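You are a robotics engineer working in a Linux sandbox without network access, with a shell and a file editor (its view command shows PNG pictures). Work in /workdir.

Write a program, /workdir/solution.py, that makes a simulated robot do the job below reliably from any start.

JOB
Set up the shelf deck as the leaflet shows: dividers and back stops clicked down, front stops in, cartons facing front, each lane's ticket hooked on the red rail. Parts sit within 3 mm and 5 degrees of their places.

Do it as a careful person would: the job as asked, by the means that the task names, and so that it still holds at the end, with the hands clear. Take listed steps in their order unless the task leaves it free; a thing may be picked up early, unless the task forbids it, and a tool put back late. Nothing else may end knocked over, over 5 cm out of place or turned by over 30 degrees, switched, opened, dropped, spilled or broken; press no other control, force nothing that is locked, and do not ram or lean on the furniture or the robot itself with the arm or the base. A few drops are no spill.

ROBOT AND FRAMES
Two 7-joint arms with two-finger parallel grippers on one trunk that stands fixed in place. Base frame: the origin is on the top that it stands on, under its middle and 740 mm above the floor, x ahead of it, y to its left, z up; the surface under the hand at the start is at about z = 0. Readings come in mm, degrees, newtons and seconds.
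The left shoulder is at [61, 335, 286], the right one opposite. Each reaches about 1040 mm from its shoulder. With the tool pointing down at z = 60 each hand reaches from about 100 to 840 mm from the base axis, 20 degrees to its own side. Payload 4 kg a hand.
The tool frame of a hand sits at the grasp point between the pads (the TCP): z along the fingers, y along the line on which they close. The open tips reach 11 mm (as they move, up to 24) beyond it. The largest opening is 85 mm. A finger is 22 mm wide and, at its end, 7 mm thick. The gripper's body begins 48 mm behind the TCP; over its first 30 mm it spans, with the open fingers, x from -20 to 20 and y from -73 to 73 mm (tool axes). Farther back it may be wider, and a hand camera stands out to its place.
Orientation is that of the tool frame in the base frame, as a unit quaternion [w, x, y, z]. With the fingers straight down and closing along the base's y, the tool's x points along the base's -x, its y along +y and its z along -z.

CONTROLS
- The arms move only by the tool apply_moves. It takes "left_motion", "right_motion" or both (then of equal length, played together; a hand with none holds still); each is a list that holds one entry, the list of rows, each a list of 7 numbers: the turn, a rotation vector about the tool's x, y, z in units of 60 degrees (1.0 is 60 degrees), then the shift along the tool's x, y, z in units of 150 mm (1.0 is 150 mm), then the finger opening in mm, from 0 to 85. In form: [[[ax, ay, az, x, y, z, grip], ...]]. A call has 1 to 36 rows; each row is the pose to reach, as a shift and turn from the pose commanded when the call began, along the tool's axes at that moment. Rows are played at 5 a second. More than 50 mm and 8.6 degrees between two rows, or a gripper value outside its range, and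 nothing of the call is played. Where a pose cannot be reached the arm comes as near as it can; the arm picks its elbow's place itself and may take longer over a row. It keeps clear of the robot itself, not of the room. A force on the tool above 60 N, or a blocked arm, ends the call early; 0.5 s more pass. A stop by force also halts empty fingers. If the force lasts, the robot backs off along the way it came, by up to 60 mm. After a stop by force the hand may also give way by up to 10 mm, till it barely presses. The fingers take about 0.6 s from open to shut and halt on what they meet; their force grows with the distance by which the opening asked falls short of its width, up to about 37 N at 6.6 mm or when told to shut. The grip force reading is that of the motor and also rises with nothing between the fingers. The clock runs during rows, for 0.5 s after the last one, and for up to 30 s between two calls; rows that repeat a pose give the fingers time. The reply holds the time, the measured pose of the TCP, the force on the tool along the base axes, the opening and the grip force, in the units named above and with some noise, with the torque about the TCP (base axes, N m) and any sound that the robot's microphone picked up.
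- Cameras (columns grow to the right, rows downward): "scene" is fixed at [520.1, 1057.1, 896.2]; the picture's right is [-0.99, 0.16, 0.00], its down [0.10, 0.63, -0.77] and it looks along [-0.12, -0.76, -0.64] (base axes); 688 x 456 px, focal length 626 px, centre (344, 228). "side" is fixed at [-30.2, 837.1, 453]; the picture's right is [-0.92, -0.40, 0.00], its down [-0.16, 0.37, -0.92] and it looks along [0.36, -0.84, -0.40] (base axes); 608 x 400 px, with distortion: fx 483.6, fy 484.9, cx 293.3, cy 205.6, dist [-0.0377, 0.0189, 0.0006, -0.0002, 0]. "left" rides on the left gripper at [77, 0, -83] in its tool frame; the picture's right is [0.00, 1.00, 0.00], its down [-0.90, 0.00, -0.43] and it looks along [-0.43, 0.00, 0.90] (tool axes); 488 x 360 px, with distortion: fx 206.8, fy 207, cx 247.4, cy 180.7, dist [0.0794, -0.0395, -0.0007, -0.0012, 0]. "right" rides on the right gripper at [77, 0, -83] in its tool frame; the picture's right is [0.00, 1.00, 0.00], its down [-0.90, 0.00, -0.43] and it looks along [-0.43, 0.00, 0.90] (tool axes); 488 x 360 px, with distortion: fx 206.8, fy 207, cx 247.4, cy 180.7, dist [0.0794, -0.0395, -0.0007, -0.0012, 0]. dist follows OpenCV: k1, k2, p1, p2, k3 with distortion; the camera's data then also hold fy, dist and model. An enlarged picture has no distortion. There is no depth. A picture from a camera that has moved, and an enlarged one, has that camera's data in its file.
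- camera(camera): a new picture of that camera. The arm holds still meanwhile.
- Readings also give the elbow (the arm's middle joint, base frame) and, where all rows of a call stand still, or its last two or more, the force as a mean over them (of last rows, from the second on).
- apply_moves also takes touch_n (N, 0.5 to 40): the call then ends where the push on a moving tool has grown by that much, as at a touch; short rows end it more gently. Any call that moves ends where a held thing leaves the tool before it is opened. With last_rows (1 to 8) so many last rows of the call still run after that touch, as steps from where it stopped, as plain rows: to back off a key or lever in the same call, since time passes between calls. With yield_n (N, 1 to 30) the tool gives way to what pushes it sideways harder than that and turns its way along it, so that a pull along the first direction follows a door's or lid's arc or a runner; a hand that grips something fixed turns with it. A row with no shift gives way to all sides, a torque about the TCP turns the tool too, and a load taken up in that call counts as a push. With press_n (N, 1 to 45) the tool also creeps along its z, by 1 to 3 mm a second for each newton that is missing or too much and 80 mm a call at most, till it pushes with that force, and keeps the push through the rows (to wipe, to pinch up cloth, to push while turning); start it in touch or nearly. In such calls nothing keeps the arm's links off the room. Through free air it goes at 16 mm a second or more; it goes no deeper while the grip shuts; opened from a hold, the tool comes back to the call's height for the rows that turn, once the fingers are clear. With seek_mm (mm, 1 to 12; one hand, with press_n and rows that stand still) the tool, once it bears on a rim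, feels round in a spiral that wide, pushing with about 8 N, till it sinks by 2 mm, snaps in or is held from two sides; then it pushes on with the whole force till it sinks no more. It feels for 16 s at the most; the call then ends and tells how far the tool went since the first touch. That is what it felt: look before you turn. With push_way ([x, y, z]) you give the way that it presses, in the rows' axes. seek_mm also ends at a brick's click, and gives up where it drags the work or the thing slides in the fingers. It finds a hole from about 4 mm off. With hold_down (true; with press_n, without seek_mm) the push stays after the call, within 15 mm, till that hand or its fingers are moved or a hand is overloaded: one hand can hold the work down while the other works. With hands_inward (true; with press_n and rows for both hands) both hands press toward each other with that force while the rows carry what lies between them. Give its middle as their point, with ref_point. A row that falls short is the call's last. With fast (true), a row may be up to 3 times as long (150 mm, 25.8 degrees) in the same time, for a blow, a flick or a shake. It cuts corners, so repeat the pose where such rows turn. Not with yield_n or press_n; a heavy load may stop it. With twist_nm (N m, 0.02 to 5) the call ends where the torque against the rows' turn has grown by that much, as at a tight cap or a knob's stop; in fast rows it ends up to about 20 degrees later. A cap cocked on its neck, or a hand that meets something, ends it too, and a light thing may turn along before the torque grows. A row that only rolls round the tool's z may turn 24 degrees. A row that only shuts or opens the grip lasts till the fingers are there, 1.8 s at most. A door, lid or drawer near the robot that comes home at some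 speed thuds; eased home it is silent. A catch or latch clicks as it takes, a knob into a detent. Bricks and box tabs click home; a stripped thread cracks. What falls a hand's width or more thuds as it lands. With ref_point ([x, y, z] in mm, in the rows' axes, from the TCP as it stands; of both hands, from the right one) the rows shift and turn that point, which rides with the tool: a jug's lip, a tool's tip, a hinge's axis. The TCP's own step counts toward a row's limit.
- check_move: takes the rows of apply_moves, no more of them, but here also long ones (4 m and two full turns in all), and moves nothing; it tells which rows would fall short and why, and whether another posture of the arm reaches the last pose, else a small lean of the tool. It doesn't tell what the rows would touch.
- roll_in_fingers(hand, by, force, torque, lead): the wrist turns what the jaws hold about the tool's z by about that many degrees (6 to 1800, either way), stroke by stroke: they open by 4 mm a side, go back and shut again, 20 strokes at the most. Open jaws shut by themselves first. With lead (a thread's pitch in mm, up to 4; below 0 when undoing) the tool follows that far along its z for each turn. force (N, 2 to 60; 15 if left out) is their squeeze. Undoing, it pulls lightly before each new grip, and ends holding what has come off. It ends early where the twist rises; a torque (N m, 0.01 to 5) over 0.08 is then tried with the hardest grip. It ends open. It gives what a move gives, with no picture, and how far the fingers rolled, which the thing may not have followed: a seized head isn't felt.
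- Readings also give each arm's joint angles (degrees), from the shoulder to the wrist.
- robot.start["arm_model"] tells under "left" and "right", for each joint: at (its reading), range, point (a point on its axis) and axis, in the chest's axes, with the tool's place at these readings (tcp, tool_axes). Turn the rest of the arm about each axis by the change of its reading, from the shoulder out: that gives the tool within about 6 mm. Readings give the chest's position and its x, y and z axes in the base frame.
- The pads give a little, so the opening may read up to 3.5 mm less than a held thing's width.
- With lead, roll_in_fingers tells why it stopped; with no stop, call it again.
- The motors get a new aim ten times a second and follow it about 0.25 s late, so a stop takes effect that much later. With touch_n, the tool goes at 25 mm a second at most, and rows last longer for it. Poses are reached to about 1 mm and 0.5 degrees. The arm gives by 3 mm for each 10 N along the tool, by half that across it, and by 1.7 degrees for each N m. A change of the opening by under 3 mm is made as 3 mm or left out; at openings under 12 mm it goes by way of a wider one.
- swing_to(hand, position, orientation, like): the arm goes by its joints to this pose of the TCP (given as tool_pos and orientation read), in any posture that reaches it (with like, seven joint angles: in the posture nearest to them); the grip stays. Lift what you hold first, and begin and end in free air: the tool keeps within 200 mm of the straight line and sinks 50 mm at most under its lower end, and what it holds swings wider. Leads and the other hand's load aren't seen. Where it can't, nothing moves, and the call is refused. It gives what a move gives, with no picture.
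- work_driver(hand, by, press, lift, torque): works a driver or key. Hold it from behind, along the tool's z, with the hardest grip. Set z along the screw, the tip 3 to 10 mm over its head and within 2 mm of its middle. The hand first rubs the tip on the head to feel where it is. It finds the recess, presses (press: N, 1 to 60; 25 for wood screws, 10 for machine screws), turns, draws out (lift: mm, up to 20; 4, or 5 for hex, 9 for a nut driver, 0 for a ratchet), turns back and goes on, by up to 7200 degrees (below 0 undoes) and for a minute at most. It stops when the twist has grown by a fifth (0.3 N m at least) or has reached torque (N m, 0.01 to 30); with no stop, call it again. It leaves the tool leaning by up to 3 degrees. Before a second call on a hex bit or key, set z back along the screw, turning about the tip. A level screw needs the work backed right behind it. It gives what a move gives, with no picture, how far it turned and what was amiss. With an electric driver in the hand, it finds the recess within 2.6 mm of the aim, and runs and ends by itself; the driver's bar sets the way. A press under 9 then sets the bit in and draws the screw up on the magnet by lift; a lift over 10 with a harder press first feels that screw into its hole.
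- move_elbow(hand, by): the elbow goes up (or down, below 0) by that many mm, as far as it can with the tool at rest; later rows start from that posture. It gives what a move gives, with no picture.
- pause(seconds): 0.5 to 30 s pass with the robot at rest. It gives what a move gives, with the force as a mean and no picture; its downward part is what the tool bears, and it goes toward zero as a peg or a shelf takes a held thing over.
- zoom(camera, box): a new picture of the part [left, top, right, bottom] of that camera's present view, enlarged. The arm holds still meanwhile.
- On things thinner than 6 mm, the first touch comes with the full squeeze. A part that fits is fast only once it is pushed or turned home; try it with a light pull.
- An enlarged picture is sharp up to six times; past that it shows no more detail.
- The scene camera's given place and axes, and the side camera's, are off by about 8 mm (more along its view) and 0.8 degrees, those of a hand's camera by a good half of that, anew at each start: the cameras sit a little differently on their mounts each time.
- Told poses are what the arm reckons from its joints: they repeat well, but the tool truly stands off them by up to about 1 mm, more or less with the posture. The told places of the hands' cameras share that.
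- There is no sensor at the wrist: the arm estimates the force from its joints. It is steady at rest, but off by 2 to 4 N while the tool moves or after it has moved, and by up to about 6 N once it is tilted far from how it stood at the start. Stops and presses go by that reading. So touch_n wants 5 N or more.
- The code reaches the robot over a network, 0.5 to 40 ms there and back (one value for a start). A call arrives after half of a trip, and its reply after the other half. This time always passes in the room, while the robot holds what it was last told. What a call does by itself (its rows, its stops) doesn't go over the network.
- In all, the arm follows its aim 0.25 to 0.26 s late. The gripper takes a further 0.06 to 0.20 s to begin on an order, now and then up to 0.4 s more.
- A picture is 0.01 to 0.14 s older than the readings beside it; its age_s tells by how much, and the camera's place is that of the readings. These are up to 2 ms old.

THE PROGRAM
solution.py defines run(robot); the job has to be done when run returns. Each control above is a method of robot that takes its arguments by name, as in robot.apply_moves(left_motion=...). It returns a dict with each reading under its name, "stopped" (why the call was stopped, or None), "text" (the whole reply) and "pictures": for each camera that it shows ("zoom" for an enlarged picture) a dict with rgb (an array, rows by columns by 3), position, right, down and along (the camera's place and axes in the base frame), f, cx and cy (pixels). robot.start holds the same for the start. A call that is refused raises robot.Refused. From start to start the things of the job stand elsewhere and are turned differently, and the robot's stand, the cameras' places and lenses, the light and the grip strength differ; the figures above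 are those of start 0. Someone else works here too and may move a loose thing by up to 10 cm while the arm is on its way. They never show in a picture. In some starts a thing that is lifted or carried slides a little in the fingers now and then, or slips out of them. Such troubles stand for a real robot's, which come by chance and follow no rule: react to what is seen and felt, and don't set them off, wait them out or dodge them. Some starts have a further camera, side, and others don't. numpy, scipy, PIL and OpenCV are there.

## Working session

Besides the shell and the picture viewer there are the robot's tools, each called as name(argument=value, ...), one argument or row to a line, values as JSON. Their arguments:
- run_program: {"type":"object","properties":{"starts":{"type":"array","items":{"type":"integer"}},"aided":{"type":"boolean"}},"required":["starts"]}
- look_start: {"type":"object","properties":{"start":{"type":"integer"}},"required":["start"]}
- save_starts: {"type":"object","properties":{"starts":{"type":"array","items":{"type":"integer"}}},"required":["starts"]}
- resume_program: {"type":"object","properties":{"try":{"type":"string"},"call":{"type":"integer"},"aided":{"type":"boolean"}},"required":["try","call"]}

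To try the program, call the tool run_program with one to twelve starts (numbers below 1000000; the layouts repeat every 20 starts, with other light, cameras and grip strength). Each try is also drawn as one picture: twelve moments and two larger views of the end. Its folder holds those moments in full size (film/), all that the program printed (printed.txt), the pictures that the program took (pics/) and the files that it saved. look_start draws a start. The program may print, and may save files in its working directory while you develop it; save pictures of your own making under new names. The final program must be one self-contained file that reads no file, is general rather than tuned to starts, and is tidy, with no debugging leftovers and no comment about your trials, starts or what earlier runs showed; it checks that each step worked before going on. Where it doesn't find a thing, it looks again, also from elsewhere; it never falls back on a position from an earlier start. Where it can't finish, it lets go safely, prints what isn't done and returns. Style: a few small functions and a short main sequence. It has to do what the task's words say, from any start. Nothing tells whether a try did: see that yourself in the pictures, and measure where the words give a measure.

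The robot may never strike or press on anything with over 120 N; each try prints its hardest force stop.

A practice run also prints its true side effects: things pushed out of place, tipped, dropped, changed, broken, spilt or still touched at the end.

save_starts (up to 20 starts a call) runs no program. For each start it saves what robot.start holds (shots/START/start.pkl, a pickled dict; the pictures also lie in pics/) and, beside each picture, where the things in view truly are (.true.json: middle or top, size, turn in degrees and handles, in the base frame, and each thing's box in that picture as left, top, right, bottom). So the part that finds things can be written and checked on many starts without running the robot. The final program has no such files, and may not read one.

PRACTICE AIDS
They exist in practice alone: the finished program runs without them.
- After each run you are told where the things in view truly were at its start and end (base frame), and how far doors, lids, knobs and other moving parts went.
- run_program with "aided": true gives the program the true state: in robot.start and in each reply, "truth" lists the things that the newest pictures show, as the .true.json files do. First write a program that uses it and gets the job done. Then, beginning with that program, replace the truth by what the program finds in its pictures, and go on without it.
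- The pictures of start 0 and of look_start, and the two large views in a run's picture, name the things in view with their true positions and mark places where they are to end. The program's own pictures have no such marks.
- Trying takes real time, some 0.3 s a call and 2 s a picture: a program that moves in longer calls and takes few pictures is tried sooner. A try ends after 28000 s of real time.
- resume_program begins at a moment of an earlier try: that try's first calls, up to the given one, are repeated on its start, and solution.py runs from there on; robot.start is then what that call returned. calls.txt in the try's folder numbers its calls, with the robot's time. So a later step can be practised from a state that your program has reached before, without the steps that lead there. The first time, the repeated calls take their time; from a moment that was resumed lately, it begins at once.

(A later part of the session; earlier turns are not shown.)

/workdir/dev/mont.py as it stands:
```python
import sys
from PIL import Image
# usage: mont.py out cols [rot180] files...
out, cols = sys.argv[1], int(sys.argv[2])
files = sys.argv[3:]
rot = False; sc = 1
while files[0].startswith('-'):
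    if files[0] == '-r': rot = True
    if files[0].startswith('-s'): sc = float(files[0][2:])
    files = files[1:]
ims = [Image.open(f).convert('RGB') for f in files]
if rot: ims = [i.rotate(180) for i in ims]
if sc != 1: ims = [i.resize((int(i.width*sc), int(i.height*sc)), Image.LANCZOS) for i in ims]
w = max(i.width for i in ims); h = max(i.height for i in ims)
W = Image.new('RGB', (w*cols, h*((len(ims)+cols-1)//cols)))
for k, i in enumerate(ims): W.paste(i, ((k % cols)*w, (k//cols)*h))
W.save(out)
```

```bash
cd /workdir; awk '{c=substr($2,2)+0} c>=479 && c<=620' runs/033_start91/log.txt | grep -v "   check " | cut -c1-230 | head -60; ls runs/033_start88/s3[4-9]*
```

```text
1215 c479 644.3    option front stop None 0.45 [200.8 -231.3 5.0 1.21 0.00 0.00] True
1215 c479 644.3    option front stop None 0.40 [214.0 -279.6 1.00 0.00 90.0 -81.3] True
1223 c479 644.3    likely [0.84 0.22] turned [0.73 0.71 0.83 0.84 0.65 0.60 0.59 0.64] [0.73 0.71 0.83 0.84 0.65 0.60 0.59 0.64]
1223 c479 644.3   sighting 0.84 [220.0 -278.3 10.7 178.1 -65.2 88.8]
1223 c479 644.3 FOUND AGAIN front stop [220.0 -278.3 10.7 178.1 -65.2 88.8] 0.84
1224 c479 644.3 ASIDE front stop [220.0 -278.3 10.7 178.1 -65.2 88.8]
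1225 c479 644.3 DRAG front stop left [221.1 -255.3 35.8 180.0 -0.00 0.00] [-0.00 -90.0]
1240 c481 665.3   go right [340.0 -400.0 330.0] 21 [1.04 0.23] [78.0 12.7] [-14.2 -2.50 0.00 104.6 0.00 78.0 14.2] 705.8
1241 c482 666.7   unwound right [-2.50 -2.90 11.1 105.0 0.60 77.9 13.5]
1243 c484 669.2   go right [300.0 -700.0 350.0] 8 [1.72 0.12] [84.9 11.7] [-31.8 19.4 37.8 78.4 -11.8 86.2 23.8] 681.1
1249 c486 675.7   go left [221.1 -255.3 65.8] 29 [1.36 0.41] [59.9 74.0] [62.7 56.1 -25.3 67.1 23.4 61.6 -89.1] 522.9
1264 c491 687.0 TROUBLE there is no way to bring the front stop to its place
1267 c493 691.9   go left [340.0 400.0 330.0] 20 [1.92 0.26] [77.4 -13.5] [-13.3 -2.70 1.40 105.2 -0.20 77.5 14.8] 706.1
1268 c494 693.2   unwound left [-1.40 -3.0 12.4 105.2 0.50 77.7 13.7]
1271 c496 695.7   go left [300.0 700.0 350.0] 8 [1.36 0.14] [85.1 -11.5] [-32.7 19.2 36.3 78.0 -11.2 86.4 23.1] 681.9
1273 c498 698.7   go right [194.0 -392.3 216.4] 11 [1.11 0.19] [58.8 -98.3] [-23.1 -16.9 1.00 138.1 1.10 58.9 -96.3] 687.9
1276 c502 701.3   go right [248.3 -392.3 216.4] 9 [0.69 0.23] [55.8 -44.4] [-9.8 -9.0 7.1 132.9 1.80 55.8 -44.4] 702.1
1279 c506 703.9   go right [275.4 -345.3 216.4] 9 [0.54 0.25] [54.9 2.56] [2.20 -6.7 5.8 131.1 0.80 54.9 3.3] 704.1
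1282 c510 706.5   go right [248.2 -298.3 216.4] 9 [0.78 0.25] [56.1 50.4] [13.9 -10.3 4.7 133.7 0.40 56.2 50.5] 699.9
1285 c514 709.1   go right [194.0 -298.3 216.4] 9 [0.27 0.29] [59.3 105.6] [27.8 -19.4 10.3 139.3 3.6 59.8 100.2] 683.1
1348 c516 709.1    option front stop None 0.46 [307.0 -391.8 5.0 179.8 0.00 0.00] True
1348 c516 709.1    option front stop None 0.37 [232.0 -286.1 1.00 0.00 90.0 120.4] True
1348 c516 709.1    option front stop None 0.36 [251.5 -398.4 5.0 -12.2 0.00 0.00] True
1348 c516 709.1    option front stop None 0.35 [266.6 -390.6 5.0 -0.01 0.00 0.00] True
1348 c516 709.1    option front stop None 0.34 [243.7 -391.0 1.00 0.00 90.0 93.3] True
1348 c516 709.1    option front stop None 0.34 [242.9 -399.5 1.00 0.00 -90.0 -90.1] True
1348 c516 709.1    option front stop None 0.31 [266.4 -409.0 5.0 0.71 0.00 0.00] True
1362 c516 709.1    likely [0.74 0.31 0.19 0.03 0.01] turned [0.64 0.63 0.72 0.74 0.51 0.51 0.49 0.50] [0.64 0.63 0.72 0.74 0.51 0.51 0.49 0.50]
1384 c517 709.1    check: right hand would fall short: row 25, 26, 27, 28, 29 (row 25: the arm would meet the robot's body; short by 1.0 mm and 118.0 degrees; another posture of the arm reaches the last pose)
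1385 c518 709.1    check: right hand would fall short: row 13, 14, 15, 16 (row 13: the arm would meet the robot's body; short by 1.0 mm and 114.0 degrees; another posture of the arm reaches the last pose)
1386 c519 709.1    check: right hand would fall short: row 25, 26, 27, 28, 29 (row 25: the arm would meet the robot's body; short by 1.0 mm and 41.0 degrees; another posture of the arm reaches the last pose)
1386 c520 709.1    check: right hand would fall short: row 25, 26, 27, 28, 29 (row 25: the arm would meet the robot's body; short by 1.0 mm and 118.0 degrees; another posture of the arm reaches the last pose)
1387 c521 709.1    check: right hand would fall short: row 13, 14, 15, 16 (row 13: the arm would meet the robot's body; short by 1.0 mm and 114.0 degrees; another posture of the arm reaches the last pose)
1388 c522 709.1    check: right hand would fall short: row 25, 26, 27, 28, 29 (row 25: the arm would meet the robot's body; short by 1.0 mm and 41.0 degrees; another posture of the arm reaches the last pose)
1391 c524 743.5   go right [340.0 -400.0 330.0] 17 [1.80 0.32] [77.7 13.3] [0.80 -2.80 14.6 105.3 0.60 77.7 13.7] 706.0
1392 c525 744.3   unwound right [0.90 -2.90 14.5 105.1 0.60 77.8 13.6]
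1395 c527 747.6   go right [220.5 -344.8 177.6] 13 [0.66 0.54] [46.7 -88.6] [-7.1 -10.0 -2.00 142.7 0.40 46.8 -85.3] 700.0
1399 c531 750.2   go right [255.0 -324.9 177.6] 9 [0.41 0.34] [46.1 -33.7] [2.40 -4.5 0.70 138.3 0.50 46.2 -31.9] 705.0
1403 c535 752.8   go right [255.0 -285.0 177.6] 9 [0.37 0.29] [45.3 16.0] [11.0 -4.0 -1.30 138.0 -0.30 45.3 18.1] 706.0
1407 c539 755.4   go right [220.4 -265.1 177.6] 9 [0.67 0.19] [46.4 68.1] [19.9 -7.7 -0.70 141.0 -1.00 46.6 70.2] 702.8
1411 c543 758.8   go right [340.0 -400.0 330.0] 13 [1.54 0.43] [77.9 13.4] [-2.20 -2.90 12.0 105.2 0.40 77.9 13.9] 706.0
1412 c544 759.5   unwound right [-2.00 -2.80 11.8 105.0 0.40 77.8 13.7]
1414 c546 762.0   go right [300.0 -700.0 350.0] 8 [1.20 0.23] [84.8 11.6] [-32.9 18.9 35.9 78.4 -11.2 86.0 23.1] 683.0
1415 c547 762.0    check: left hand would fall short: row 13, 14, 15, 16, 17, 18 (row 13: the arm would meet the robot's body; short by 10.0 mm and 61.0 degrees; no clear posture reaches the last pose from here; it does with the t
1416 c548 762.0    check: left hand would fall short: row 13, 14, 15, 16, 17, 18, 19 (row 13: the arm would meet the robot's body; short by 10.0 mm and 61.0 degrees; no clear posture reaches the last pose from here; it does with t
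1417 c549 762.0    check: left hand would fall short: row 13, 14, 15, 16, 17, 18 (row 13: joint 6, 7 at its end (1 is at the shoulder); short by 8.0 mm and 31.0 degrees; no clear posture reaches the last pose from here; it does wi
1419 c551 764.4   go left [340.0 400.0 330.0] 8 [0.34 0.28] [77.5 -13.1] [-2.00 -3.1 11.6 105.3 0.70 77.5 13.5] 706.1
1419 c552 765.2   unwound left [-2.00 -3.0 11.6 105.2 0.60 77.6 13.4]
1420 c553 765.2    check: left hand would fall short: row 25, 26, 27, 28, 29 (row 25: the arm would meet the robot's body; short by 3.0 mm and 45.0 degrees; no clear posture reaches the last pose from here; it does with the tool t
1421 c554 765.2    check: left hand would fall short: row 13, 14, 15, 16 (row 13: the arm would meet the robot's body; short by 6.0 mm and 45.0 degrees; no clear posture reaches the last pose from here; it does with the tool turne
1422 c555 765.2    check: left hand would fall short: row 25, 26, 27, 28, 29 (row 25: the arm would meet the robot's body; short by 3.0 mm and 38.0 degrees; no clear posture reaches the last pose from here; it does with the tool t
1423 c556 766.0   unwound left [-2.00 -3.0 11.6 105.2 0.60 77.6 13.4]
1426 c558 770.4   go left [255.1 -284.6 177.8] 18 [0.98 0.38] [81.8 102.3] [67.5 53.7 -14.4 46.6 11.9 81.0 -107.9] 535.9
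1451 c560 770.4    option front stop None 0.40 [198.4 -257.2 5.0 0.55 0.00 0.00] True
1451 c560 770.4    option front stop None 0.35 [233.0 -321.2 1.00 0.00 90.0 -139.9] True
1451 c560 770.4    option front stop None 0.24 [216.8 -277.3 1.00 0.00 90.0 -91.4] True
1467 c560 770.4    likely [0.86 0.22] turned [0.73 0.73 0.84 0.85 0.64 0.65 0.64 0.63] [0.73 0.73 0.84 0.85 0.64 0.65 0.64 0.63]
1467 c560 770.4   sighting 0.85 [209.0 -324.6 7.8 178.8 -69.2 59.7]
1467 c560 770.4 FOUND AGAIN front stop [209.0 -324.6 7.8 178.8 -69.2 59.7] 0.85
1467 c560 770.4 ASIDE front stop [209.0 -324.6 7.8 178.8 -69.2 59.7]
runs/033_start88/s340_sitsbackstopblack32.jpg
runs/033_start88/s350_pickfrontstop.jpg
runs/033_start88/s360_deck.jpg
runs/033_start88/s362_holdfrontstop.jpg
runs/033_start88/s373_sitsfrontstopNone-62.jpg
```

```bash
cd /workdir; awk '{c=substr($2,2)+0} c>=560 && c<=610' runs/033_start91/log.txt | grep -v -E "   check |option" | cut -c1-260 | head -24; python3 dev/mont.py view/a.png 1 runs/033_start88/s360_deck.jpg runs/033_start88/s373_sitsfrontstopNone-62.jpg
```

```text
1467 c560 770.4    likely [0.86 0.22] turned [0.73 0.73 0.84 0.85 0.64 0.65 0.64 0.63] [0.73 0.73 0.84 0.85 0.64 0.65 0.64 0.63]
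1467 c560 770.4   sighting 0.85 [209.0 -324.6 7.8 178.8 -69.2 59.7]
1467 c560 770.4 FOUND AGAIN front stop [209.0 -324.6 7.8 178.8 -69.2 59.7] 0.85
1467 c560 770.4 ASIDE front stop [209.0 -324.6 7.8 178.8 -69.2 59.7]
1468 c560 770.4 DRAG front stop left [220.2 -305.0 36.9 -175.0 -0.00 0.00] [-38.6 -46.0]
1479 c562 786.2   go left [220.2 -305.0 66.9] 8 [0.86 0.42] [68.6 80.9] [69.3 61.1 -17.2 52.3 16.0 68.4 -89.2] 491.0
1489 c566 793.7   HELD clock: 793.7 | left_tool_pos: [181.3, -350.9, 82.2] | left_orientation: [0.0, 0.999, 0.043, 0.0] | left_ft_force: [-0.1, 0.5, -0.6] | left_torque: [0.03, 0.05, 0.05] | left_finger_gap: 0.0 | left_gripper_force: 37.8 | left_joint angles: 
1489 c567 793.7    check: left hand would fall short: row 1, 2, 3, 4, 5 (row 1: the arm would meet the other arm; short by 23.0 mm and 0.0 degrees; another posture of the arm reaches the last pose)
1489 c568 793.7    check: left hand would fall short: row 1, 2, 3, 4, 5, 6, 7, 8 (row 1: the arm would meet the other arm; short by 26.0 mm and 0.0 degrees; another posture of the arm reaches the last pose)
1490 c569 793.7    check: left hand would fall short: row 1, 2, 3, 4, 5, 6 (row 1: the arm would meet the other arm; short by 25.0 mm and 0.0 degrees; another posture of the arm reaches the last pose)
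1490 c570 794.5   HELD clock: 794.5 | left_tool_pos: [181.3, -350.6, 82.4] | left_orientation: [0.0, 0.999, 0.043, 0.0] | left_ft_force: [0.2, 0.3, -0.8] | left_torque: [0.06, 0.08, 0.02] | left_finger_gap: 0.0 | left_gripper_force: 38.1 | left_joint angles: [
1491 c571 794.5    check: left hand would fall short: row 1, 2, 3, 4, 5 (row 1: the arm would meet the other arm; short by 23.0 mm and 0.0 degrees; another posture of the arm reaches the last pose)
1491 c572 794.5    check: left hand would fall short: row 1, 2, 3, 4, 5, 6, 7, 8 (row 1: the arm would meet the other arm; short by 26.0 mm and 0.0 degrees; another posture of the arm reaches the last pose)
1491 c573 794.5    check: left hand would fall short: row 1, 2, 3, 4, 5, 6 (row 1: the arm would meet the other arm; short by 25.0 mm and 0.0 degrees; another posture of the arm reaches the last pose)
1492 c574 795.2   HELD clock: 795.2 | left_tool_pos: [181.3, -350.6, 82.2] | left_orientation: [0.0, 0.999, 0.043, 0.0] | left_ft_force: [0.2, 0.3, -0.8] | left_torque: [0.07, 0.08, 0.02] | left_finger_gap: 0.0 | left_gripper_force: 37.6 | left_joint angles: [
1492 c574 795.2 TROUBLE the left arm was held up
1492 c574 795.2 ASIDE front stop [209.0 -324.6 7.8 178.8 -69.2 59.7]
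1493 c574 795.2 DRAG front stop left [220.2 -305.0 36.9 -175.0 -0.00 0.00] [-38.6 -46.0]
1494 c575 795.2    check: left hand would fall short: row 1, 2, 3, 4, 5 (row 1: the arm would meet the other arm; short by 23.0 mm and 0.0 degrees; another posture of the arm reaches the last pose)
1494 c576 795.2    check: left hand would fall short: row 1, 2, 3, 4, 5, 6, 7, 8, 9 (row 1: the arm would meet the other arm; short by 26.0 mm and 0.0 degrees; another posture of the arm reaches the last pose)
1494 c577 795.2    check: left hand would fall short: row 1, 2, 3, 4, 5, 6 (row 1: the arm would meet the other arm; short by 25.0 mm and 0.0 degrees; another posture of the arm reaches the last pose)
1494 c578 795.2    check: left hand would fall short: row 1, 2, 3, 4, 5 (row 1: the arm would meet the other arm; short by 23.0 mm and 0.0 degrees; another posture of the arm reaches the last pose)
1495 c579 795.2    check: left hand would fall short: row 1, 2, 3, 4, 5, 6, 7, 8, 9 (row 1: the arm would meet the other arm; short by 26.0 mm and 0.0 degrees; another posture of the arm reaches the last pose)
1495 c580 795.2    check: left hand would fall short: row 1, 2, 3, 4, 5, 6 (row 1: the arm would meet the other arm; short by 25.0 mm and 0.0 degrees; another posture of the arm reaches the last pose)
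```

View /workdir/view/a.png

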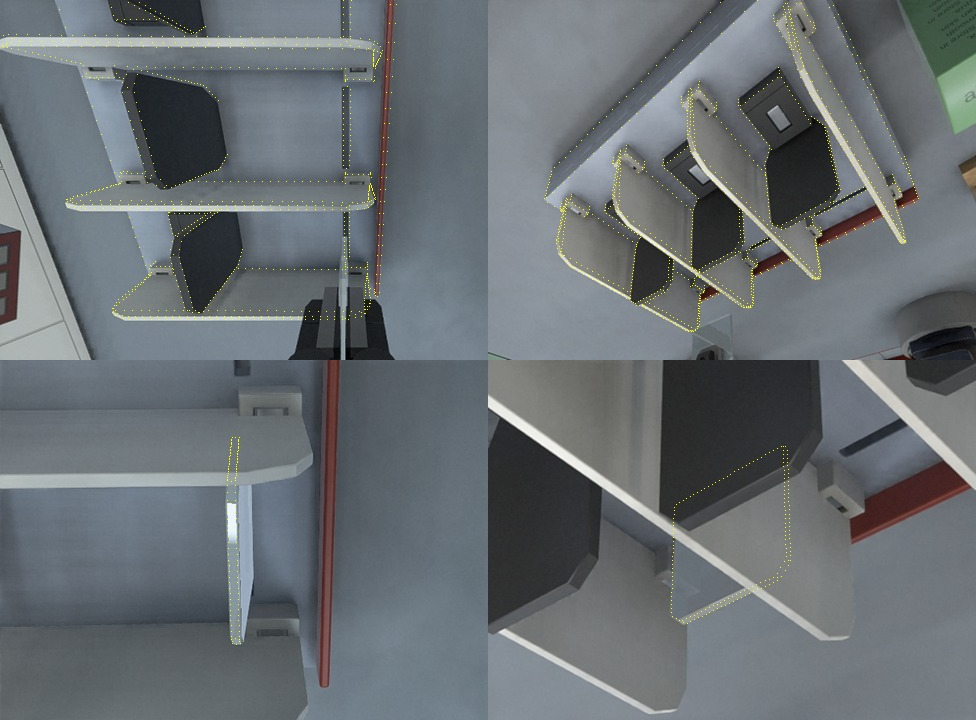

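```bash
cd /workdir; awk '{c=substr($2,2)+0} c<=860' runs/033_start88/log.txt | grep -E "bearings|sits|MOVED|touch|SOUGHT|hold|plan|deck" | cut -c1-150 | head -90; sed -n 1,213p dev/src/30_vision.py
```

```text
  24 c7    21.9 deck 0.82 [348.3 66.1 6.4 0.02 -0.03 -0.28]
 310 c73  120.8 plan divider grey [347.5 304.7 0.00 -3.5 0.00 0.00] left total 0.32 w 3 pick [349.6 304.6 58.9 176.5 -10.0 0.00] put [355.5 166.6 92.9
 341 c88  143.6    bearings 2 0.75 [-1.02 1.33 -0.07]
 341 c88  143.6 MOVED deck 0.75 [-1.02 1.33 -0.07]
 345 c90  143.6   hold 2 0.67 [0.98 0.18 0.26 -0.07 -0.13 0.01]
 351 c92  148.4   touch 0.67 [-0.19 -0.35] [1.20 1.30 2.40]
 363 c100 156.2    bearings 2 0.86 [0.31 -0.29 0.23]
 367 c102 156.2   sits 0.69 [-0.00 -0.08 0.04 0.02 0.23 0.24] 0.09 0.34
 367 c102 156.2 plan divider grey [303.3 416.9 0.00 7.2 0.00 0.00] left total 0.32 w 3 pick [305.4 417.1 58.9 -172.8 -10.0 0.00] put [354.4 103.9 92.9
 405 c122 184.2    bearings 2 0.76 [-0.01 0.15 0.30]
 410 c124 184.2   hold 2 0.64 [0.05 -0.04 0.17 -0.16 -0.18 -0.07]
 415 c126 189.4   touch 1.15 [-0.15 0.29] [-0.40 0.60 1.50]
 426 c133 195.9    bearings 2 0.75 [0.08 -0.27 0.09]
 434 c135 195.9   sits 0.70 [-0.08 -0.11 0.13 -0.04 0.29 0.14] 0.19 0.32
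 434 c135 195.9 plan divider grey [290.9 355.2 0.00 -173.8 0.00 0.00] left total 0.33 w 3 pick [292.9 355.4 58.9 -173.8 -10.0 0.00] put [354.2 39.9 92
 471 c155 223.8    bearings 2 0.69 [-0.15 -0.04 0.32]
 471 c155 223.8 MOVED deck 0.69 [-0.15 -0.04 0.32]
 476 c157 223.8   hold 2 0.66 [-1.08 0.22 -0.29 -0.13 -0.19 -0.04]
 481 c159 229.1   touch 1.43 [-0.25 0.10] [0.70 0.80 2.40]
 495 c167 236.7    bearings 2 0.73 [0.05 0.01 -0.02]
 499 c169 236.7   sits 0.70 [0.21 -0.04 0.09 0.14 -0.26 0.03] 0.24 0.30
 499 c169 236.7 plan divider grey [202.2 234.7 0.00 19.3 0.00 0.00] right total 1.52 w 3 pick [202.2 234.7 59.1 -160.7 0.00 0.00] put [352.3 -24.1 93.
 533 c189 266.5    bearings 2 0.51 [0.27 -0.14 -0.36]
 533 c189 266.5 MOVED deck 0.51 [0.27 -0.14 -0.36]
 539 c191 266.5   hold 2 0.67 [0.26 0.58 -0.85 -0.00 -0.17 0.10]
 545 c193 272.0   touch 1.75 [0.33 -0.02] [1.30 2.30 2.00]
 559 c201 279.6    bearings 2 0.55 [0.01 -0.49 0.13]
 563 c203 279.6   sits 0.62 [0.52 -0.31 0.01 0.07 0.38 -0.03] 0.60 0.39
 563 c203 279.6 plan back stop black [464.8 278.6 0.00 -11.3 0.00 0.00] left total 0.33 w 4 pick [447.1 282.2 76.1 -101.3 -0.00 0.00] put [366.5 135.7
 602 c223 307.7    bearings 2 0.58 [0.46 0.57 0.24]
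 609 c225 307.7   hold 2 0.91 [0.05 0.92 0.08 0.14 -0.80 0.08]
 615 c227 314.6   touch 6.3 [0.34 -0.52] [0.90 1.60 1.10]
 647 c228 331.9   SOUGHT 1.36 [-0.46 -0.96] [0.40 3.9 6.6]
 667 c237 340.5    bearings 2 0.64 [0.21 0.02 0.23]
 672 c239 340.5   sits 0.96 [-0.34 0.17 -0.49 0.06 0.14 0.01] 0.62 0.15
 673 c239 340.5 plan back stop black [398.1 245.2 0.00 -8.3 0.00 0.00] left total 0.33 w 4 pick [380.0 245.6 75.9 81.7 -10.0 -0.00] put [366.3 69.4 10
 719 c268 376.3    bearings 2 0.53 [-1.02 0.96 0.30]
 719 c268 376.3 MOVED deck 0.53 [-1.02 0.96 0.30]
 724 c270 376.3   hold 2 0.93 [-0.30 0.26 -0.20 -0.09 0.43 -0.11]
 732 c272 383.4   touch 1.31 [-0.18 -0.18] [0.60 0.00 2.80]
 748 c280 390.9    bearings 2 0.67 [-0.20 -0.07 0.06]
 753 c282 390.9   sits 0.97 [-0.10 0.32 -0.61 -0.22 -0.06 0.34] 0.69 0.41
 754 c282 390.9 plan back stop black [414.2 374.7 20.0 0.00 -90.0 170.4] left total 19.6 w 9 pick [419.1 376.4 48.0 -99.6 -10.0 0.00] put [365.4 8.7 1
 803 c301 427.6   hold 2 0.88 [0.16 0.10 -1.09 -0.05 0.13 -0.02]
 862 c326 460.4    bearings 2 0.70 [0.31 -0.91 -0.16]
 874 c328 460.4   hold 2 0.93 [0.20 0.49 -0.06 0.08 0.43 0.20]
 879 c330 467.9   touch 1.19 [0.14 0.33] [-1.00 1.20 1.60]
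 896 c338 475.3    bearings 2 0.66 [0.50 0.08 -0.18]
 903 c340 475.3   sits 0.92 [-0.29 -0.20 -0.54 0.24 0.20 -0.31] 0.65 0.44
 904 c340 475.3 plan front stop None [298.0 -153.3 5.0 -174.8 0.00 0.00] left total 1.92 w 3 pick [298.0 -153.3 57.1 95.2 -0.00 0.00] put [289.1 136.6
 946 c360 509.1    bearings 2 0.58 [-1.43 0.79 -0.25]
 946 c360 509.1 MOVED deck 0.58 [-1.43 0.79 -0.25]
 956 c362 509.1   hold 2 0.81 [-4.9 0.24 -1.57 0.01 -0.54 0.09]
 963 c364 516.6   touch 12.5 [0.26 -0.36] [0.40 -0.10 1.10]
 998 c365 534.5   SOUGHT 1.69 [-1.68 -0.28] [3.1 4.3 11.1]
1014 c371 540.5    bearings 2 0.68 [-0.60 -0.00 0.42]
1014 c371 540.5 MOVED deck 0.68 [-0.60 -0.00 0.42]
1022 c373 540.5   sits 0.89 [-2.82 0.65 -0.34 0.14 -0.43 0.10] 2.91 0.47
1773 c649 951.7 plan front stop None [305.1 -231.0 5.0 -174.8 0.00 0.00] right total 2.24 w 3 pick [305.1 -231.0 57.1 95.2 -0.00 0.00] put [286.9 137.
1908 c702 1041.6 plan front stop None [312.2 -308.7 5.0 -174.8 0.00 0.00] right total 5.7 w 3 pick [312.0 -306.1 56.8 95.2 10.0 0.00] put [286.9 134.6
1960 c726 1085.6    bearings 2 0.66 [1.23 -0.76 0.08]
1960 c726 1085.6 MOVED deck 0.66 [1.23 -0.76 0.08]
1966 c728 1085.6   hold 2 0.80 [-3.2 -0.57 -0.56 0.03 -1.54 -0.02]
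1972 c730 1092.3   touch 19.3 [-2.28 0.69] [-2.10 1.50 3.3]
1995 c731 1104.3   SOUGHT 13.2 [-6.7 -2.83] [-3.2 1.50 4.2]
1997 c732 1105.4 plan front stop None [281.1 133.4 35.8 1.34 -0.68 -0.17] right total 8.1 w 3 pick [281.1 133.5 87.5 -88.5 11.3 0.71] put [287.5 136.4
2015 c737 1114.1    bearings 2 0.66 [-0.52 0.03 -0.08]
2021 c739 1114.1   hold 2 0.89 [0.16 -0.49 -1.42 0.06 1.33 -0.07]
2025 c741 1120.2   touch 47.3 [1.09 -0.12] [-1.90 1.90 1.50]
2058 c742 1137.3   SOUGHT 47.1 [2.35 -0.69] [0.30 5.3 8.5]
2061 c743 1138.4 plan front stop None [290.0 132.7 68.9 -179.8 0.06 -0.22] right total 17.6 w 3 pick [288.9 132.1 119.3 90.1 9.9 0.01] put [289.1 136.
2095 c757 1156.2    bearings 2 0.65 [0.45 -0.33 -0.07]
2099 c759 1156.2   hold 2 0.78 [-0.36 0.15 -0.49 0.02 -0.10 0.01]
2103 c761 1161.5   touch 47.5 [0.82 0.37] [-1.20 0.90 2.50]
2123 c762 1171.1   SOUGHT 21.1 [4.5 -2.45] [-1.10 1.00 3.5]
2125 c763 1172.2 plan front stop None [292.5 133.9 43.3 0.66 0.04 -0.32] right total 24.2 w 3 pick [293.4 135.0 93.3 -89.4 9.9 0.05] put [287.1 135.6 
2142 c767 1179.8    bearings 2 0.68 [-0.54 0.39 -0.09]
2148 c769 1179.8   hold 2 0.87 [-0.06 -0.36 0.02 0.05 0.04 -0.07]
2154 c771 1187.2   touch 21.0 [-0.69 -0.37] [-0.60 0.80 2.10]
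2191 c772 1204.3   SOUGHT 21.2 [0.04 1.50] [-5.5 -0.60 6.7]
2195 c773 1205.4 plan front stop None [288.1 137.8 43.4 -179.2 -0.41 0.04] right total 32.6 w 3 pick [287.2 137.0 93.3 90.7 10.2 0.55] put [418.1 313.
2226 c784 1221.8   hold 2 0.90 [1.66 0.71 1.53 0.05 0.32 -0.00]
2265 c800 1250.7   hold 2 0.79 [1.97 -0.09 -1.89 0.06 4.8 -0.61]
2391 c859 1331.3 plan front stop None [533.4 39.8 52.7 173.8 -2.34 173.4] right total 23.9 w 44 pick [526.6 40.0 58.3 171.5 17.5 -6.9] put [288.0 136.

# ---------------------------------------------------------------- pictures

def camera_pose(picture):
    T = pose(*picture["position"])
    T[:3, :3] = Rotation.from_matrix(np.c_[picture["right"], picture["down"], picture["along"]]).as_matrix()
    return T


class View:
    """A picture without distortion, and the camera that took it."""

    def __init__(self, picture, arm):
        self.f, self.centre = picture["f"], np.array([picture["cx"], picture["cy"]]) - 0.5
        self.rgb = np.ascontiguousarray(picture["rgb"])
        self.valid = np.ones(self.rgb.shape[:2], np.uint8)
        if "dist" in picture:
            K = np.array([[self.f, 0, self.centre[0]], [0, self.f, self.centre[1]], [0, 0, 1]])
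            lens, size = K.copy(), self.rgb.shape[1::-1]
            lens[1, 1] = picture["fy"]
            maps = cv2.initUndistortRectifyMap(lens, np.array(picture["dist"]), None, K, size, cv2.CV_32FC1)
            self.rgb = cv2.remap(self.rgb, *maps, cv2.INTER_CUBIC, borderMode=cv2.BORDER_REPLICATE)
            self.valid = cv2.remap(self.valid, *maps, cv2.INTER_NEAREST)
        self.valid = cv2.erode(self.valid, np.ones((7, 7)), borderValue=0)
        self.log = cv2.GaussianBlur(np.log(self.rgb.astype(np.float32) + 15), (0, 0), 0.8)
        self.arm, self.shift, self.told, self.edge_maps = arm, arm.shift, camera_pose(picture), {}
        self.hands = [(hand_shape(round(a.gap), whole=a is not arm), a.tool) for a in (arm, arm.other)]

    @property
    def camera(self):
        return self.shift @ self.told @ self.arm.mount

    def project(self, points, camera=None):
        q = apply(inverse(self.camera if camera is None else camera), points)
        return self.f * q[..., :2] / np.maximum(q[..., 2:], 1.0) + self.centre

    def scale(self, point):
        """Pixels per mm at a point."""
        return self.f / max(apply(inverse(self.camera), point)[2], 20.0)

    def lookup(self, image, points):
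        """The values of a map of this picture at some points; the border's for those beyond it."""
        u, v = np.rint(self.project(points)).astype(int).T
        return image[v.clip(0, image.shape[0] - 1), u.clip(0, image.shape[1] - 1)]

    def shows(self, points, others=()):
        """Which points lie in the picture and are hidden neither by the hands nor by other things."""
        ok = self.lookup(self.valid, points) > 0
        for shape, T, margin in [(*hand, 0.5) for hand in self.hands] + [(*other, -0.05) for other in others]:
            back = inverse(T)
            ok &= ~shape.hides(apply(back, points), apply(back, self.camera[:3, 3]), margin)
        return ok

    def free(self):
        """The pixels that the hands leave free."""
        u, v = np.meshgrid(*(np.arange(2, n, 4) for n in self.valid.shape[::-1]))
        rays = np.c_[(np.c_[u.ravel(), v.ravel()] - self.centre) / self.f, np.ones(u.size)]
        free = self.shows(apply(self.camera, 500 * rays)).reshape(u.shape).astype(np.float32)
        return cv2.resize(cv2.erode(free, np.ones((3, 3))), self.valid.shape[::-1])

    def tints(self):
        """The tints of the pixels, measured from the table's."""
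        tints = self.log @ TINTS
        spots = spread_over(np.arange(100, 650, 15), np.arange(-500, 560, 15), [0])[:, :3, 3]
        table = np.vstack([self.lookup(tints, spots[self.shows(spots)]), *tints[30::100, 30::100]])
        return tints - np.float32([np.percentile(table[:, 0], 35), *np.median(table[:, 1:], axis=0)])

    def contours(self):
        """For each pixel, how clearly an edge passes through it, and the angle of that edge's normal."""
        gx, gy = (cv2.Sobel(self.log, cv2.CV_32F, *order, scale=1 / 8) for order in ((1, 0), (0, 1)))
        xx, yy, xy = (cv2.blur((a * b).mean(2), (3, 3)) for a, b in ((gx, gx), (gy, gy), (gx, gy)))
        return np.clip((np.hypot(xx - yy, 2 * xy) ** 0.5 - 0.008) / 0.03, 0, 1), 0.5 * np.arctan2(2 * xy, xx - yy)

    def without(self, bodies):
        """A copy whose contours leave out the hands and the edges of some bodies."""
        mask = np.zeros(self.valid.shape, np.uint8)
        for shape, T in bodies:
            use = shape.seen_from(apply(inverse(T), self.camera[:3, 3]))
            ends = np.stack([self.project(apply(T, (shape.points + k * shape.tangents)[use])) for k in (-4, 4)], 1)
            thickness = round(3 + 2 * self.scale(T[:3, 3]))
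            cv2.polylines(mask, ends.clip(-999, 1999).round().astype(np.int32), False, 1, thickness)
        view = copy.copy(self)
        view.contours, view.edge_maps = (self.contours[0] * (1 - mask) * self.free, self.contours[1]), {}
        return view

    def likeness(self, colour):
        mean, spread = np.float32(COLOURS[colour])
        return np.exp(-0.125 * (((self.tints - mean) / spread) ** 2).sum(2) ** 2)


class Edges:
    """For the visible edge points of a shape at a pose, the edges found beside them in a view."""

    def __init__(self, shape, T, view, reach, others=()):
        points = apply(T, shape.points)
        use = shape.seen_from(apply(inverse(T), view.camera[:3, 3])) & view.shows(points, others)
        self.view, self.count, self.scale = view, use.sum(), view.scale(points.mean(0))
        self.points, self.normals, self.found = np.zeros((0, 3)), np.zeros((0, 2)), np.zeros((0, 2))
        if not self.count:
            return
        uv = view.project(points[use])
        along = view.project(apply(T, shape.points + 0.01 * shape.tangents)[use]) - uv
        along /= np.linalg.norm(along, axis=1, keepdims=True) + 1e-12
        across = along[:, ::-1] * [-1, 1]
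        radius = max(2.0, reach * self.scale)
        s = np.arange(-int(2 * radius) - 2, int(2 * radius) + 3) / 2
        lines = [np.float32((uv + e * along)[:, None] + s[:, None] * across[:, None]) for e in (-1.5, 0, 1.5)]
        cuts = [cv2.remap(view.log, xy, None, cv2.INTER_LINEAR, borderMode=cv2.BORDER_REPLICATE) for xy in lines]
        profile = np.mean(cuts, axis=0)
        g = 2 * np.sqrt((np.gradient(profile, axis=1) ** 2).mean(2))
        peak = (g[:, 1:-1] >= g[:, :-2]) & (g[:, 1:-1] >= g[:, 2:]) & (g[:, 1:-1] > 0.012)
        merit = peak * np.sqrt(g[:, 1:-1]) * np.exp(-(s[1:-1] / radius) ** 2)
        i, k = np.arange(len(uv)), merit.argmax(1) + 1
        before, at, after = g[i, k - 1], g[i, k], g[i, k + 1]
        shift = s[k] + 0.25 * (before - after) / np.minimum(before - 2 * at + after, -1e-9)
        hit = merit.max(1) > 0
        self.points, self.normals, self.found = shape.points[use][hit], across[hit], (uv + shift[:, None] * across)[hit]

    def errors(self, T, camera=None):
        """How far, in mm, the shape's edges at pose T miss the found ones."""
        uv = self.view.project(apply(T, self.points), camera)
        return ((uv - self.found) * self.normals).sum(1) / self.scale


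def solve(errors, x, sigma, spread):
    """Robust least squares, from x on, for small corrections whose expected sizes are sigma (0: fixed).

    Neighbouring edge points err alike, so that each counts for a fraction of a measurement."""
    sigma, x = np.array(sigma, float), x.copy()
    free = np.flatnonzero(sigma)
    for _ in range(4):
        e = errors(x)
        J = np.array([errors(x + 0.01 * np.eye(len(x))[k]) - e for k in free]).T / 0.01
        w = 1 / (1 + (e / spread) ** 2) / max(spread, 0.3) ** 2 / 12
        prior = np.diag(sigma[free] ** -2.0)
        x[free] -= np.linalg.solve(J.T * w @ J + prior, J.T * w @ e + prior @ x[free])
    return x


def fit(shape, T, views, sigma, reach=3.0, others=(), pivot=None, x=np.zeros(6)):
    """Pull a shape onto the edges in the views. Its pose changes along and about the pivot's axes, from x on.

    Returns the pose and the share of its visible edge points that have an edge on them."""
    pivot = T if pivot is None else pivot
    start = inverse(pivot) @ T
    T = pivot @ twist(x) @ start
    for r in [reach * 0.7 ** k for k in range(12) if reach * 0.7 ** k > 0.7] + [0.7, 0.7]:
        edges = [Edges(shape, T, view, r, others) for view in views]
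        if sum(len(e.points) for e in edges) < 8:
            return T, 0.0
        spread = max(r / 4, 0.4 / max(e.scale for e in edges))
        x = solve(lambda v: np.concatenate([e.errors(pivot @ twist(v) @ start) for e in edges]), x, sigma, spread)
        T = pivot @ twist(x) @ start
    hits = sum((np.abs(e.errors(T)) < max(0.5, 1.0 / e.scale)).sum() for e in edges)
    return T, hits / sum(e.count for e in edges)


def edge_maps(view, tolerance):
    """For eight directions, how clearly an edge of that direction passes within tolerance pixels."""
    strength, angle = view.contours
    disc = cv2.getStructuringElement(cv2.MORPH_ELLIPSE, (2 * int(tolerance / 2) + 1,) * 2)
    sines = [np.sin(angle - k * np.pi / 8) for k in range(8)]
    maps = [cv2.dilate(strength * np.square(np.square(np.square(sine))), disc) for sine in sines]
    return np.dstack([cv2.GaussianBlur(m, (0, 0), max(tolerance / 3, 0.5)) for m in maps]).astype(np.float16)


def edge_scores(shape, poses, view, tolerance, count=100):
    """How well the edges in a view bear out each of many poses of a shape, from 0 to 1."""
    pixels = round(tolerance * view.scale(poses[:, :3, 3].mean(0)))
    if pixels not in view.edge_maps:
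        view.edge_maps[pixels] = edge_maps(view, pixels)
    maps = view.edge_maps[pixels]
    pick = np.linspace(0, len(shape.points) - 1, count).astype(int)
    points, tangents, n1, n2 = (a[pick].astype(np.float32) for a in (shape.points, shape.tangents, shape.n1, shape.n2))
    h, w = view.valid.shape
    scores = []
    for M in np.array_split((inverse(view.camera) @ poses).astype(np.float32), len(poses) // 4000 + 1):
        turn = M[:, :3, :3].transpose(0, 2, 1)
        q, d = points @ turn + M[:, None, :3, 3], tangents @ turn
        facing = np.minimum((n1 @ turn * q).sum(2), (n2 @ turn * q).sum(2)) < 0
        xy = q[..., :2] / np.maximum(q[..., 2:], 1)
        along = d[..., :2] - xy * d[..., 2:]
        k = np.rint(np.arctan2(along[..., 1], along[..., 0]) * 8 / np.pi).astype(int) % 8
        u, v = np.rint(view.f * xy + view.centre).astype(int).transpose(2, 0, 1)
        inside = (u >= 0) & (u < w) & (v >= 0) & (v < h)
        value = np.where(inside, maps[v * inside, u * inside, k], 0.15)
        scores.append((value * facing).sum(1) / np.maximum(facing.sum(1), 1))
    return np.concatenate(scores)


def refit(shape, T, views, sigma, others, pivot, slides):
    """Fit a shape from where it was, from the likeliest of some slides, and then from the likeliest poses close by.

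    The further tries free a fit that has caught the wrong one of two neighbouring edges."""
    start, best = inverse(pivot) @ T, fit(shape, T, views, sigma, 3, others, pivot)
    shakes = np.random.default_rng(0).normal(0, 0.6, (1500, 6)) * sigma
    for changes, tolerance, count in ((slides, 2.0, 1), (shakes, 0.7, 2)):
        changes = changes + untwist(inverse(pivot) @ best[0] @ inverse(start))
        scores = sum(edge_scores(shape, pivot @ twist(changes) @ start, view, tolerance) for view in views)
        for change in changes[np.argsort(-scores)[:count]]:
            other = fit(shape, T, views, sigma, 1 + tolerance, others, pivot, change)
            best = other if other[1] > best[1] + 0.05 else best
    return best


def spread_over(xs, ys, yaws, rest=np.eye(4)):
    """All poses with these places and turns on the top, for one way of resting on it."""
    poses = np.repeat(np.array([pose(yaw=a) @ rest for a in yaws])[None], len(xs) * len(ys), axis=0)
    poses[:, :, :2, 3] += np.stack(np.meshgrid(xs, ys), -1).reshape(-1, 1, 2)
    return poses.reshape(-1, 4, 4)
```

```bash
cd /workdir; python3 - <<'E'
import cv2,numpy as np
im=cv2.imread('runs/033_start88/s360_deck.jpg')
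a=cv2.resize(im[0:360,40:440],None,fx=2,fy=2,interpolation=cv2.INTER_CUBIC); b=cv2.resize(im[0:360,530:930],None,fx=2,fy=2,interpolation=cv2.INTER_CUBIC)
cv2.imwrite('view/a.png',np.hstack([a,b]))
E
sed -n 1,138p dev/src/45_scene.py
```

```text
# ---------------------------------------------------------------- getting about

class Scene:
    """The two arms and what is known of the things round them."""

    def __init__(self, robot):
        self.robot, self.things, self.lost, self.deck = robot, [], [], None
        self.left, self.right = self.arms = Arm(robot, "left"), Arm(robot, "right")
        self.left.other, self.right.other = self.right, self.left
        self.posts = [(COLUMN, pose(*arm.shoulder[:2])) for arm in self.arms] + [(TRUNK, np.eye(4))]

    def add(self, kind, T, colour=None):
        self.things.append(Thing(kind, colour, T, origin=T))
        return self.things[-1]

    def lose(self, thing):
        self.lost.append(thing)
        self.things = [t for t in self.things if t is not thing or t is self.deck]

    def is_filled(self, kind, place):
        return any(t.kind is kind and t.seat is not None and offset(t.seat, place)[0] < 1 for t in self.things)

    def loose_parts(self):
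        return [thing for thing in self.things if thing.kind.grasps and thing.seat is None]

    def nearest_first(self, point):
        return sorted(self.arms, key=lambda arm: -arm.side * point[1])

    def move_deck(self, T):
        shift = T @ inverse(self.deck.pose)
        for thing in self.things:
            if thing is self.deck or thing.seat is not None:
                thing.pose = shift @ thing.pose

    def bodies(self, *but):
        return [(thing.shape, thing.pose) for thing in self.things if thing not in but]

    def frame(self, *but):
        """The deck and the parts that are clicked onto it as one shape, and all other bodies."""
        fixed = [t for t in self.things if t.kind.clicks and t.seat is not None and t not in but]
        solids = [apply(t.seat, solid) for t in fixed for solid in t.shape.solids]
        return Shape(DECK.solids + solids, DECK.rims), self.bodies(self.deck, *fixed)

    def overhead(self, bodies, T, margin=20.0):
        """A tool pose raised so far that the bodies which go with it pass over all the parts."""
        held = [arm.load for arm in self.arms]
        tops = [t.corners[:, 2].max() for t in self.things if t.kind is not LEAFLETS and t not in held]
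        lowest = min(apply(U, shape.corners)[:, 2].min() for shape, U in bodies)
        return raised(T, max(0.0, max(tops + [100.0]) + margin - lowest))

    def room(self, arm, T, limit):
        """How far, up to a limit, a hand and its load stay from the leaflet, the robot's posts and the other hand."""
        tall = [(t.shape, t.pose) for t in self.things if t.kind is LEAFLETS] + self.posts + arm.other.bodies()
        return min(gap_between(shape, U, tall, limit) for shape, U in arm.bodies(T))


def hands_clear(poses, other_tool, margin):
    """Whether an open hand that goes through some poses keeps its distance from the other hand."""
    return all(gap_between(hand_shape(85), T, [(hand_shape(85), other_tool)], margin) >= margin for T in poses)


def routes(scene, arm, target):
    """Ways up, across and down to a pose: the plain one first, then higher ones and ones that bow outward."""
    level = max(scene.overhead(arm.bodies(pose(z=-T[2, 3]) @ T), np.eye(4))[2, 3]
                for T in [arm.tool] + arm.line(arm.tool, target, 100))
    limit = min(scene.room(arm, arm.tool, 30), scene.room(arm, target, 30)) - 5
    for extra, bow in ((0, 0), (60, 0), (30, 100), (130, 0), (30, -100)):
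        A, B = (raised(T, max(0, level + extra - T[2, 3])) for T in (arm.tool, target))
        across = arm.line(A, B)
        if bow:
            via = pose(x=bow) @ across[len(across) // 2]
            across = arm.line(A, via) + arm.line(via, B)
        up = arm.line(arm.tool, A, 30) + [A] if A[2, 3] > arm.tool[2, 3] + 1 else []
        down = [B] + arm.line(B, target, 30) if B[2, 3] > target[2, 3] + 1 else []
        if limit > 0 and all(scene.room(arm, T, limit) >= limit for T in up + across + down):
            yield up + across + down


def go(scene, arm, target):
    """Take the first route that the arm can follow, and tell whether there was one."""
    apart = arm.side * (apply(target, [0, 0, -200]) - apply(arm.other.tool, [0, 0, -200]))[1]
    if apart < 60 or not hands_clear([target], arm.other.tool, 30):
        return False
    for route in itertools.islice(routes(scene, arm, target), 3):
        if arm.can_follow(route):
            arm.play(route)
            note("  go", arm.name, target[:3, 3], len(route), offset(arm.tool, target), arm.wrist(arm.tool), arm.joints, arm.elbow[2])  #DEV
            return True
    return False


def withdraw(scene, arm):
    """Lift an empty hand clear of the parts, and only then open it wide."""
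    arm.move(scene.overhead(arm.bodies(), arm.tool), 25)
    arm.fingers(85)


def unwind(scene, arm):
    if offset(arm.tool, arm.rest)[0] > 10:
        go(scene, arm, arm.rest)
    arm.swing_to_rest()
    note("  unwound", arm.name, arm.joints)  #DEV


def park(scene, arm):
    if offset(arm.tool, arm.aside)[0] > 10:
        unwind(scene, arm)
        go(scene, arm, arm.aside)


def untangle(scene):
    for arm in 2 * scene.arms:
        with contextlib.suppress(Stuck):
            park(scene, arm)


def get_to(scene, arm, target):
    """Go to a pose. Where that fails, get the other arm out of the way, and then this one into its plain posture."""
    for remedy, hindrance in ((park, arm.other), (unwind, arm)):
        if go(scene, arm, target):
            return True
        remedy(scene, hindrance)
    return go(scene, arm, target)


def travel(scene, arm, target):
    if not get_to(scene, arm, target):
        arm.mishaps.append(target)
        raise Failed(f"the {arm.name} arm finds no way")


def make_room(scene, arm, poses, margin=30):
    """See to it that an arm can go through some poses, and park the other if that is in the way."""
    if not (hands_clear(poses, arm.other.tool, margin) and arm.can_follow(poses)):
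        park(scene, arm.other)
        if not arm.can_follow(poses):
            arm.mishaps.append(poses[-1])
            raise Failed(f"the {arm.name} arm does not get there")
```

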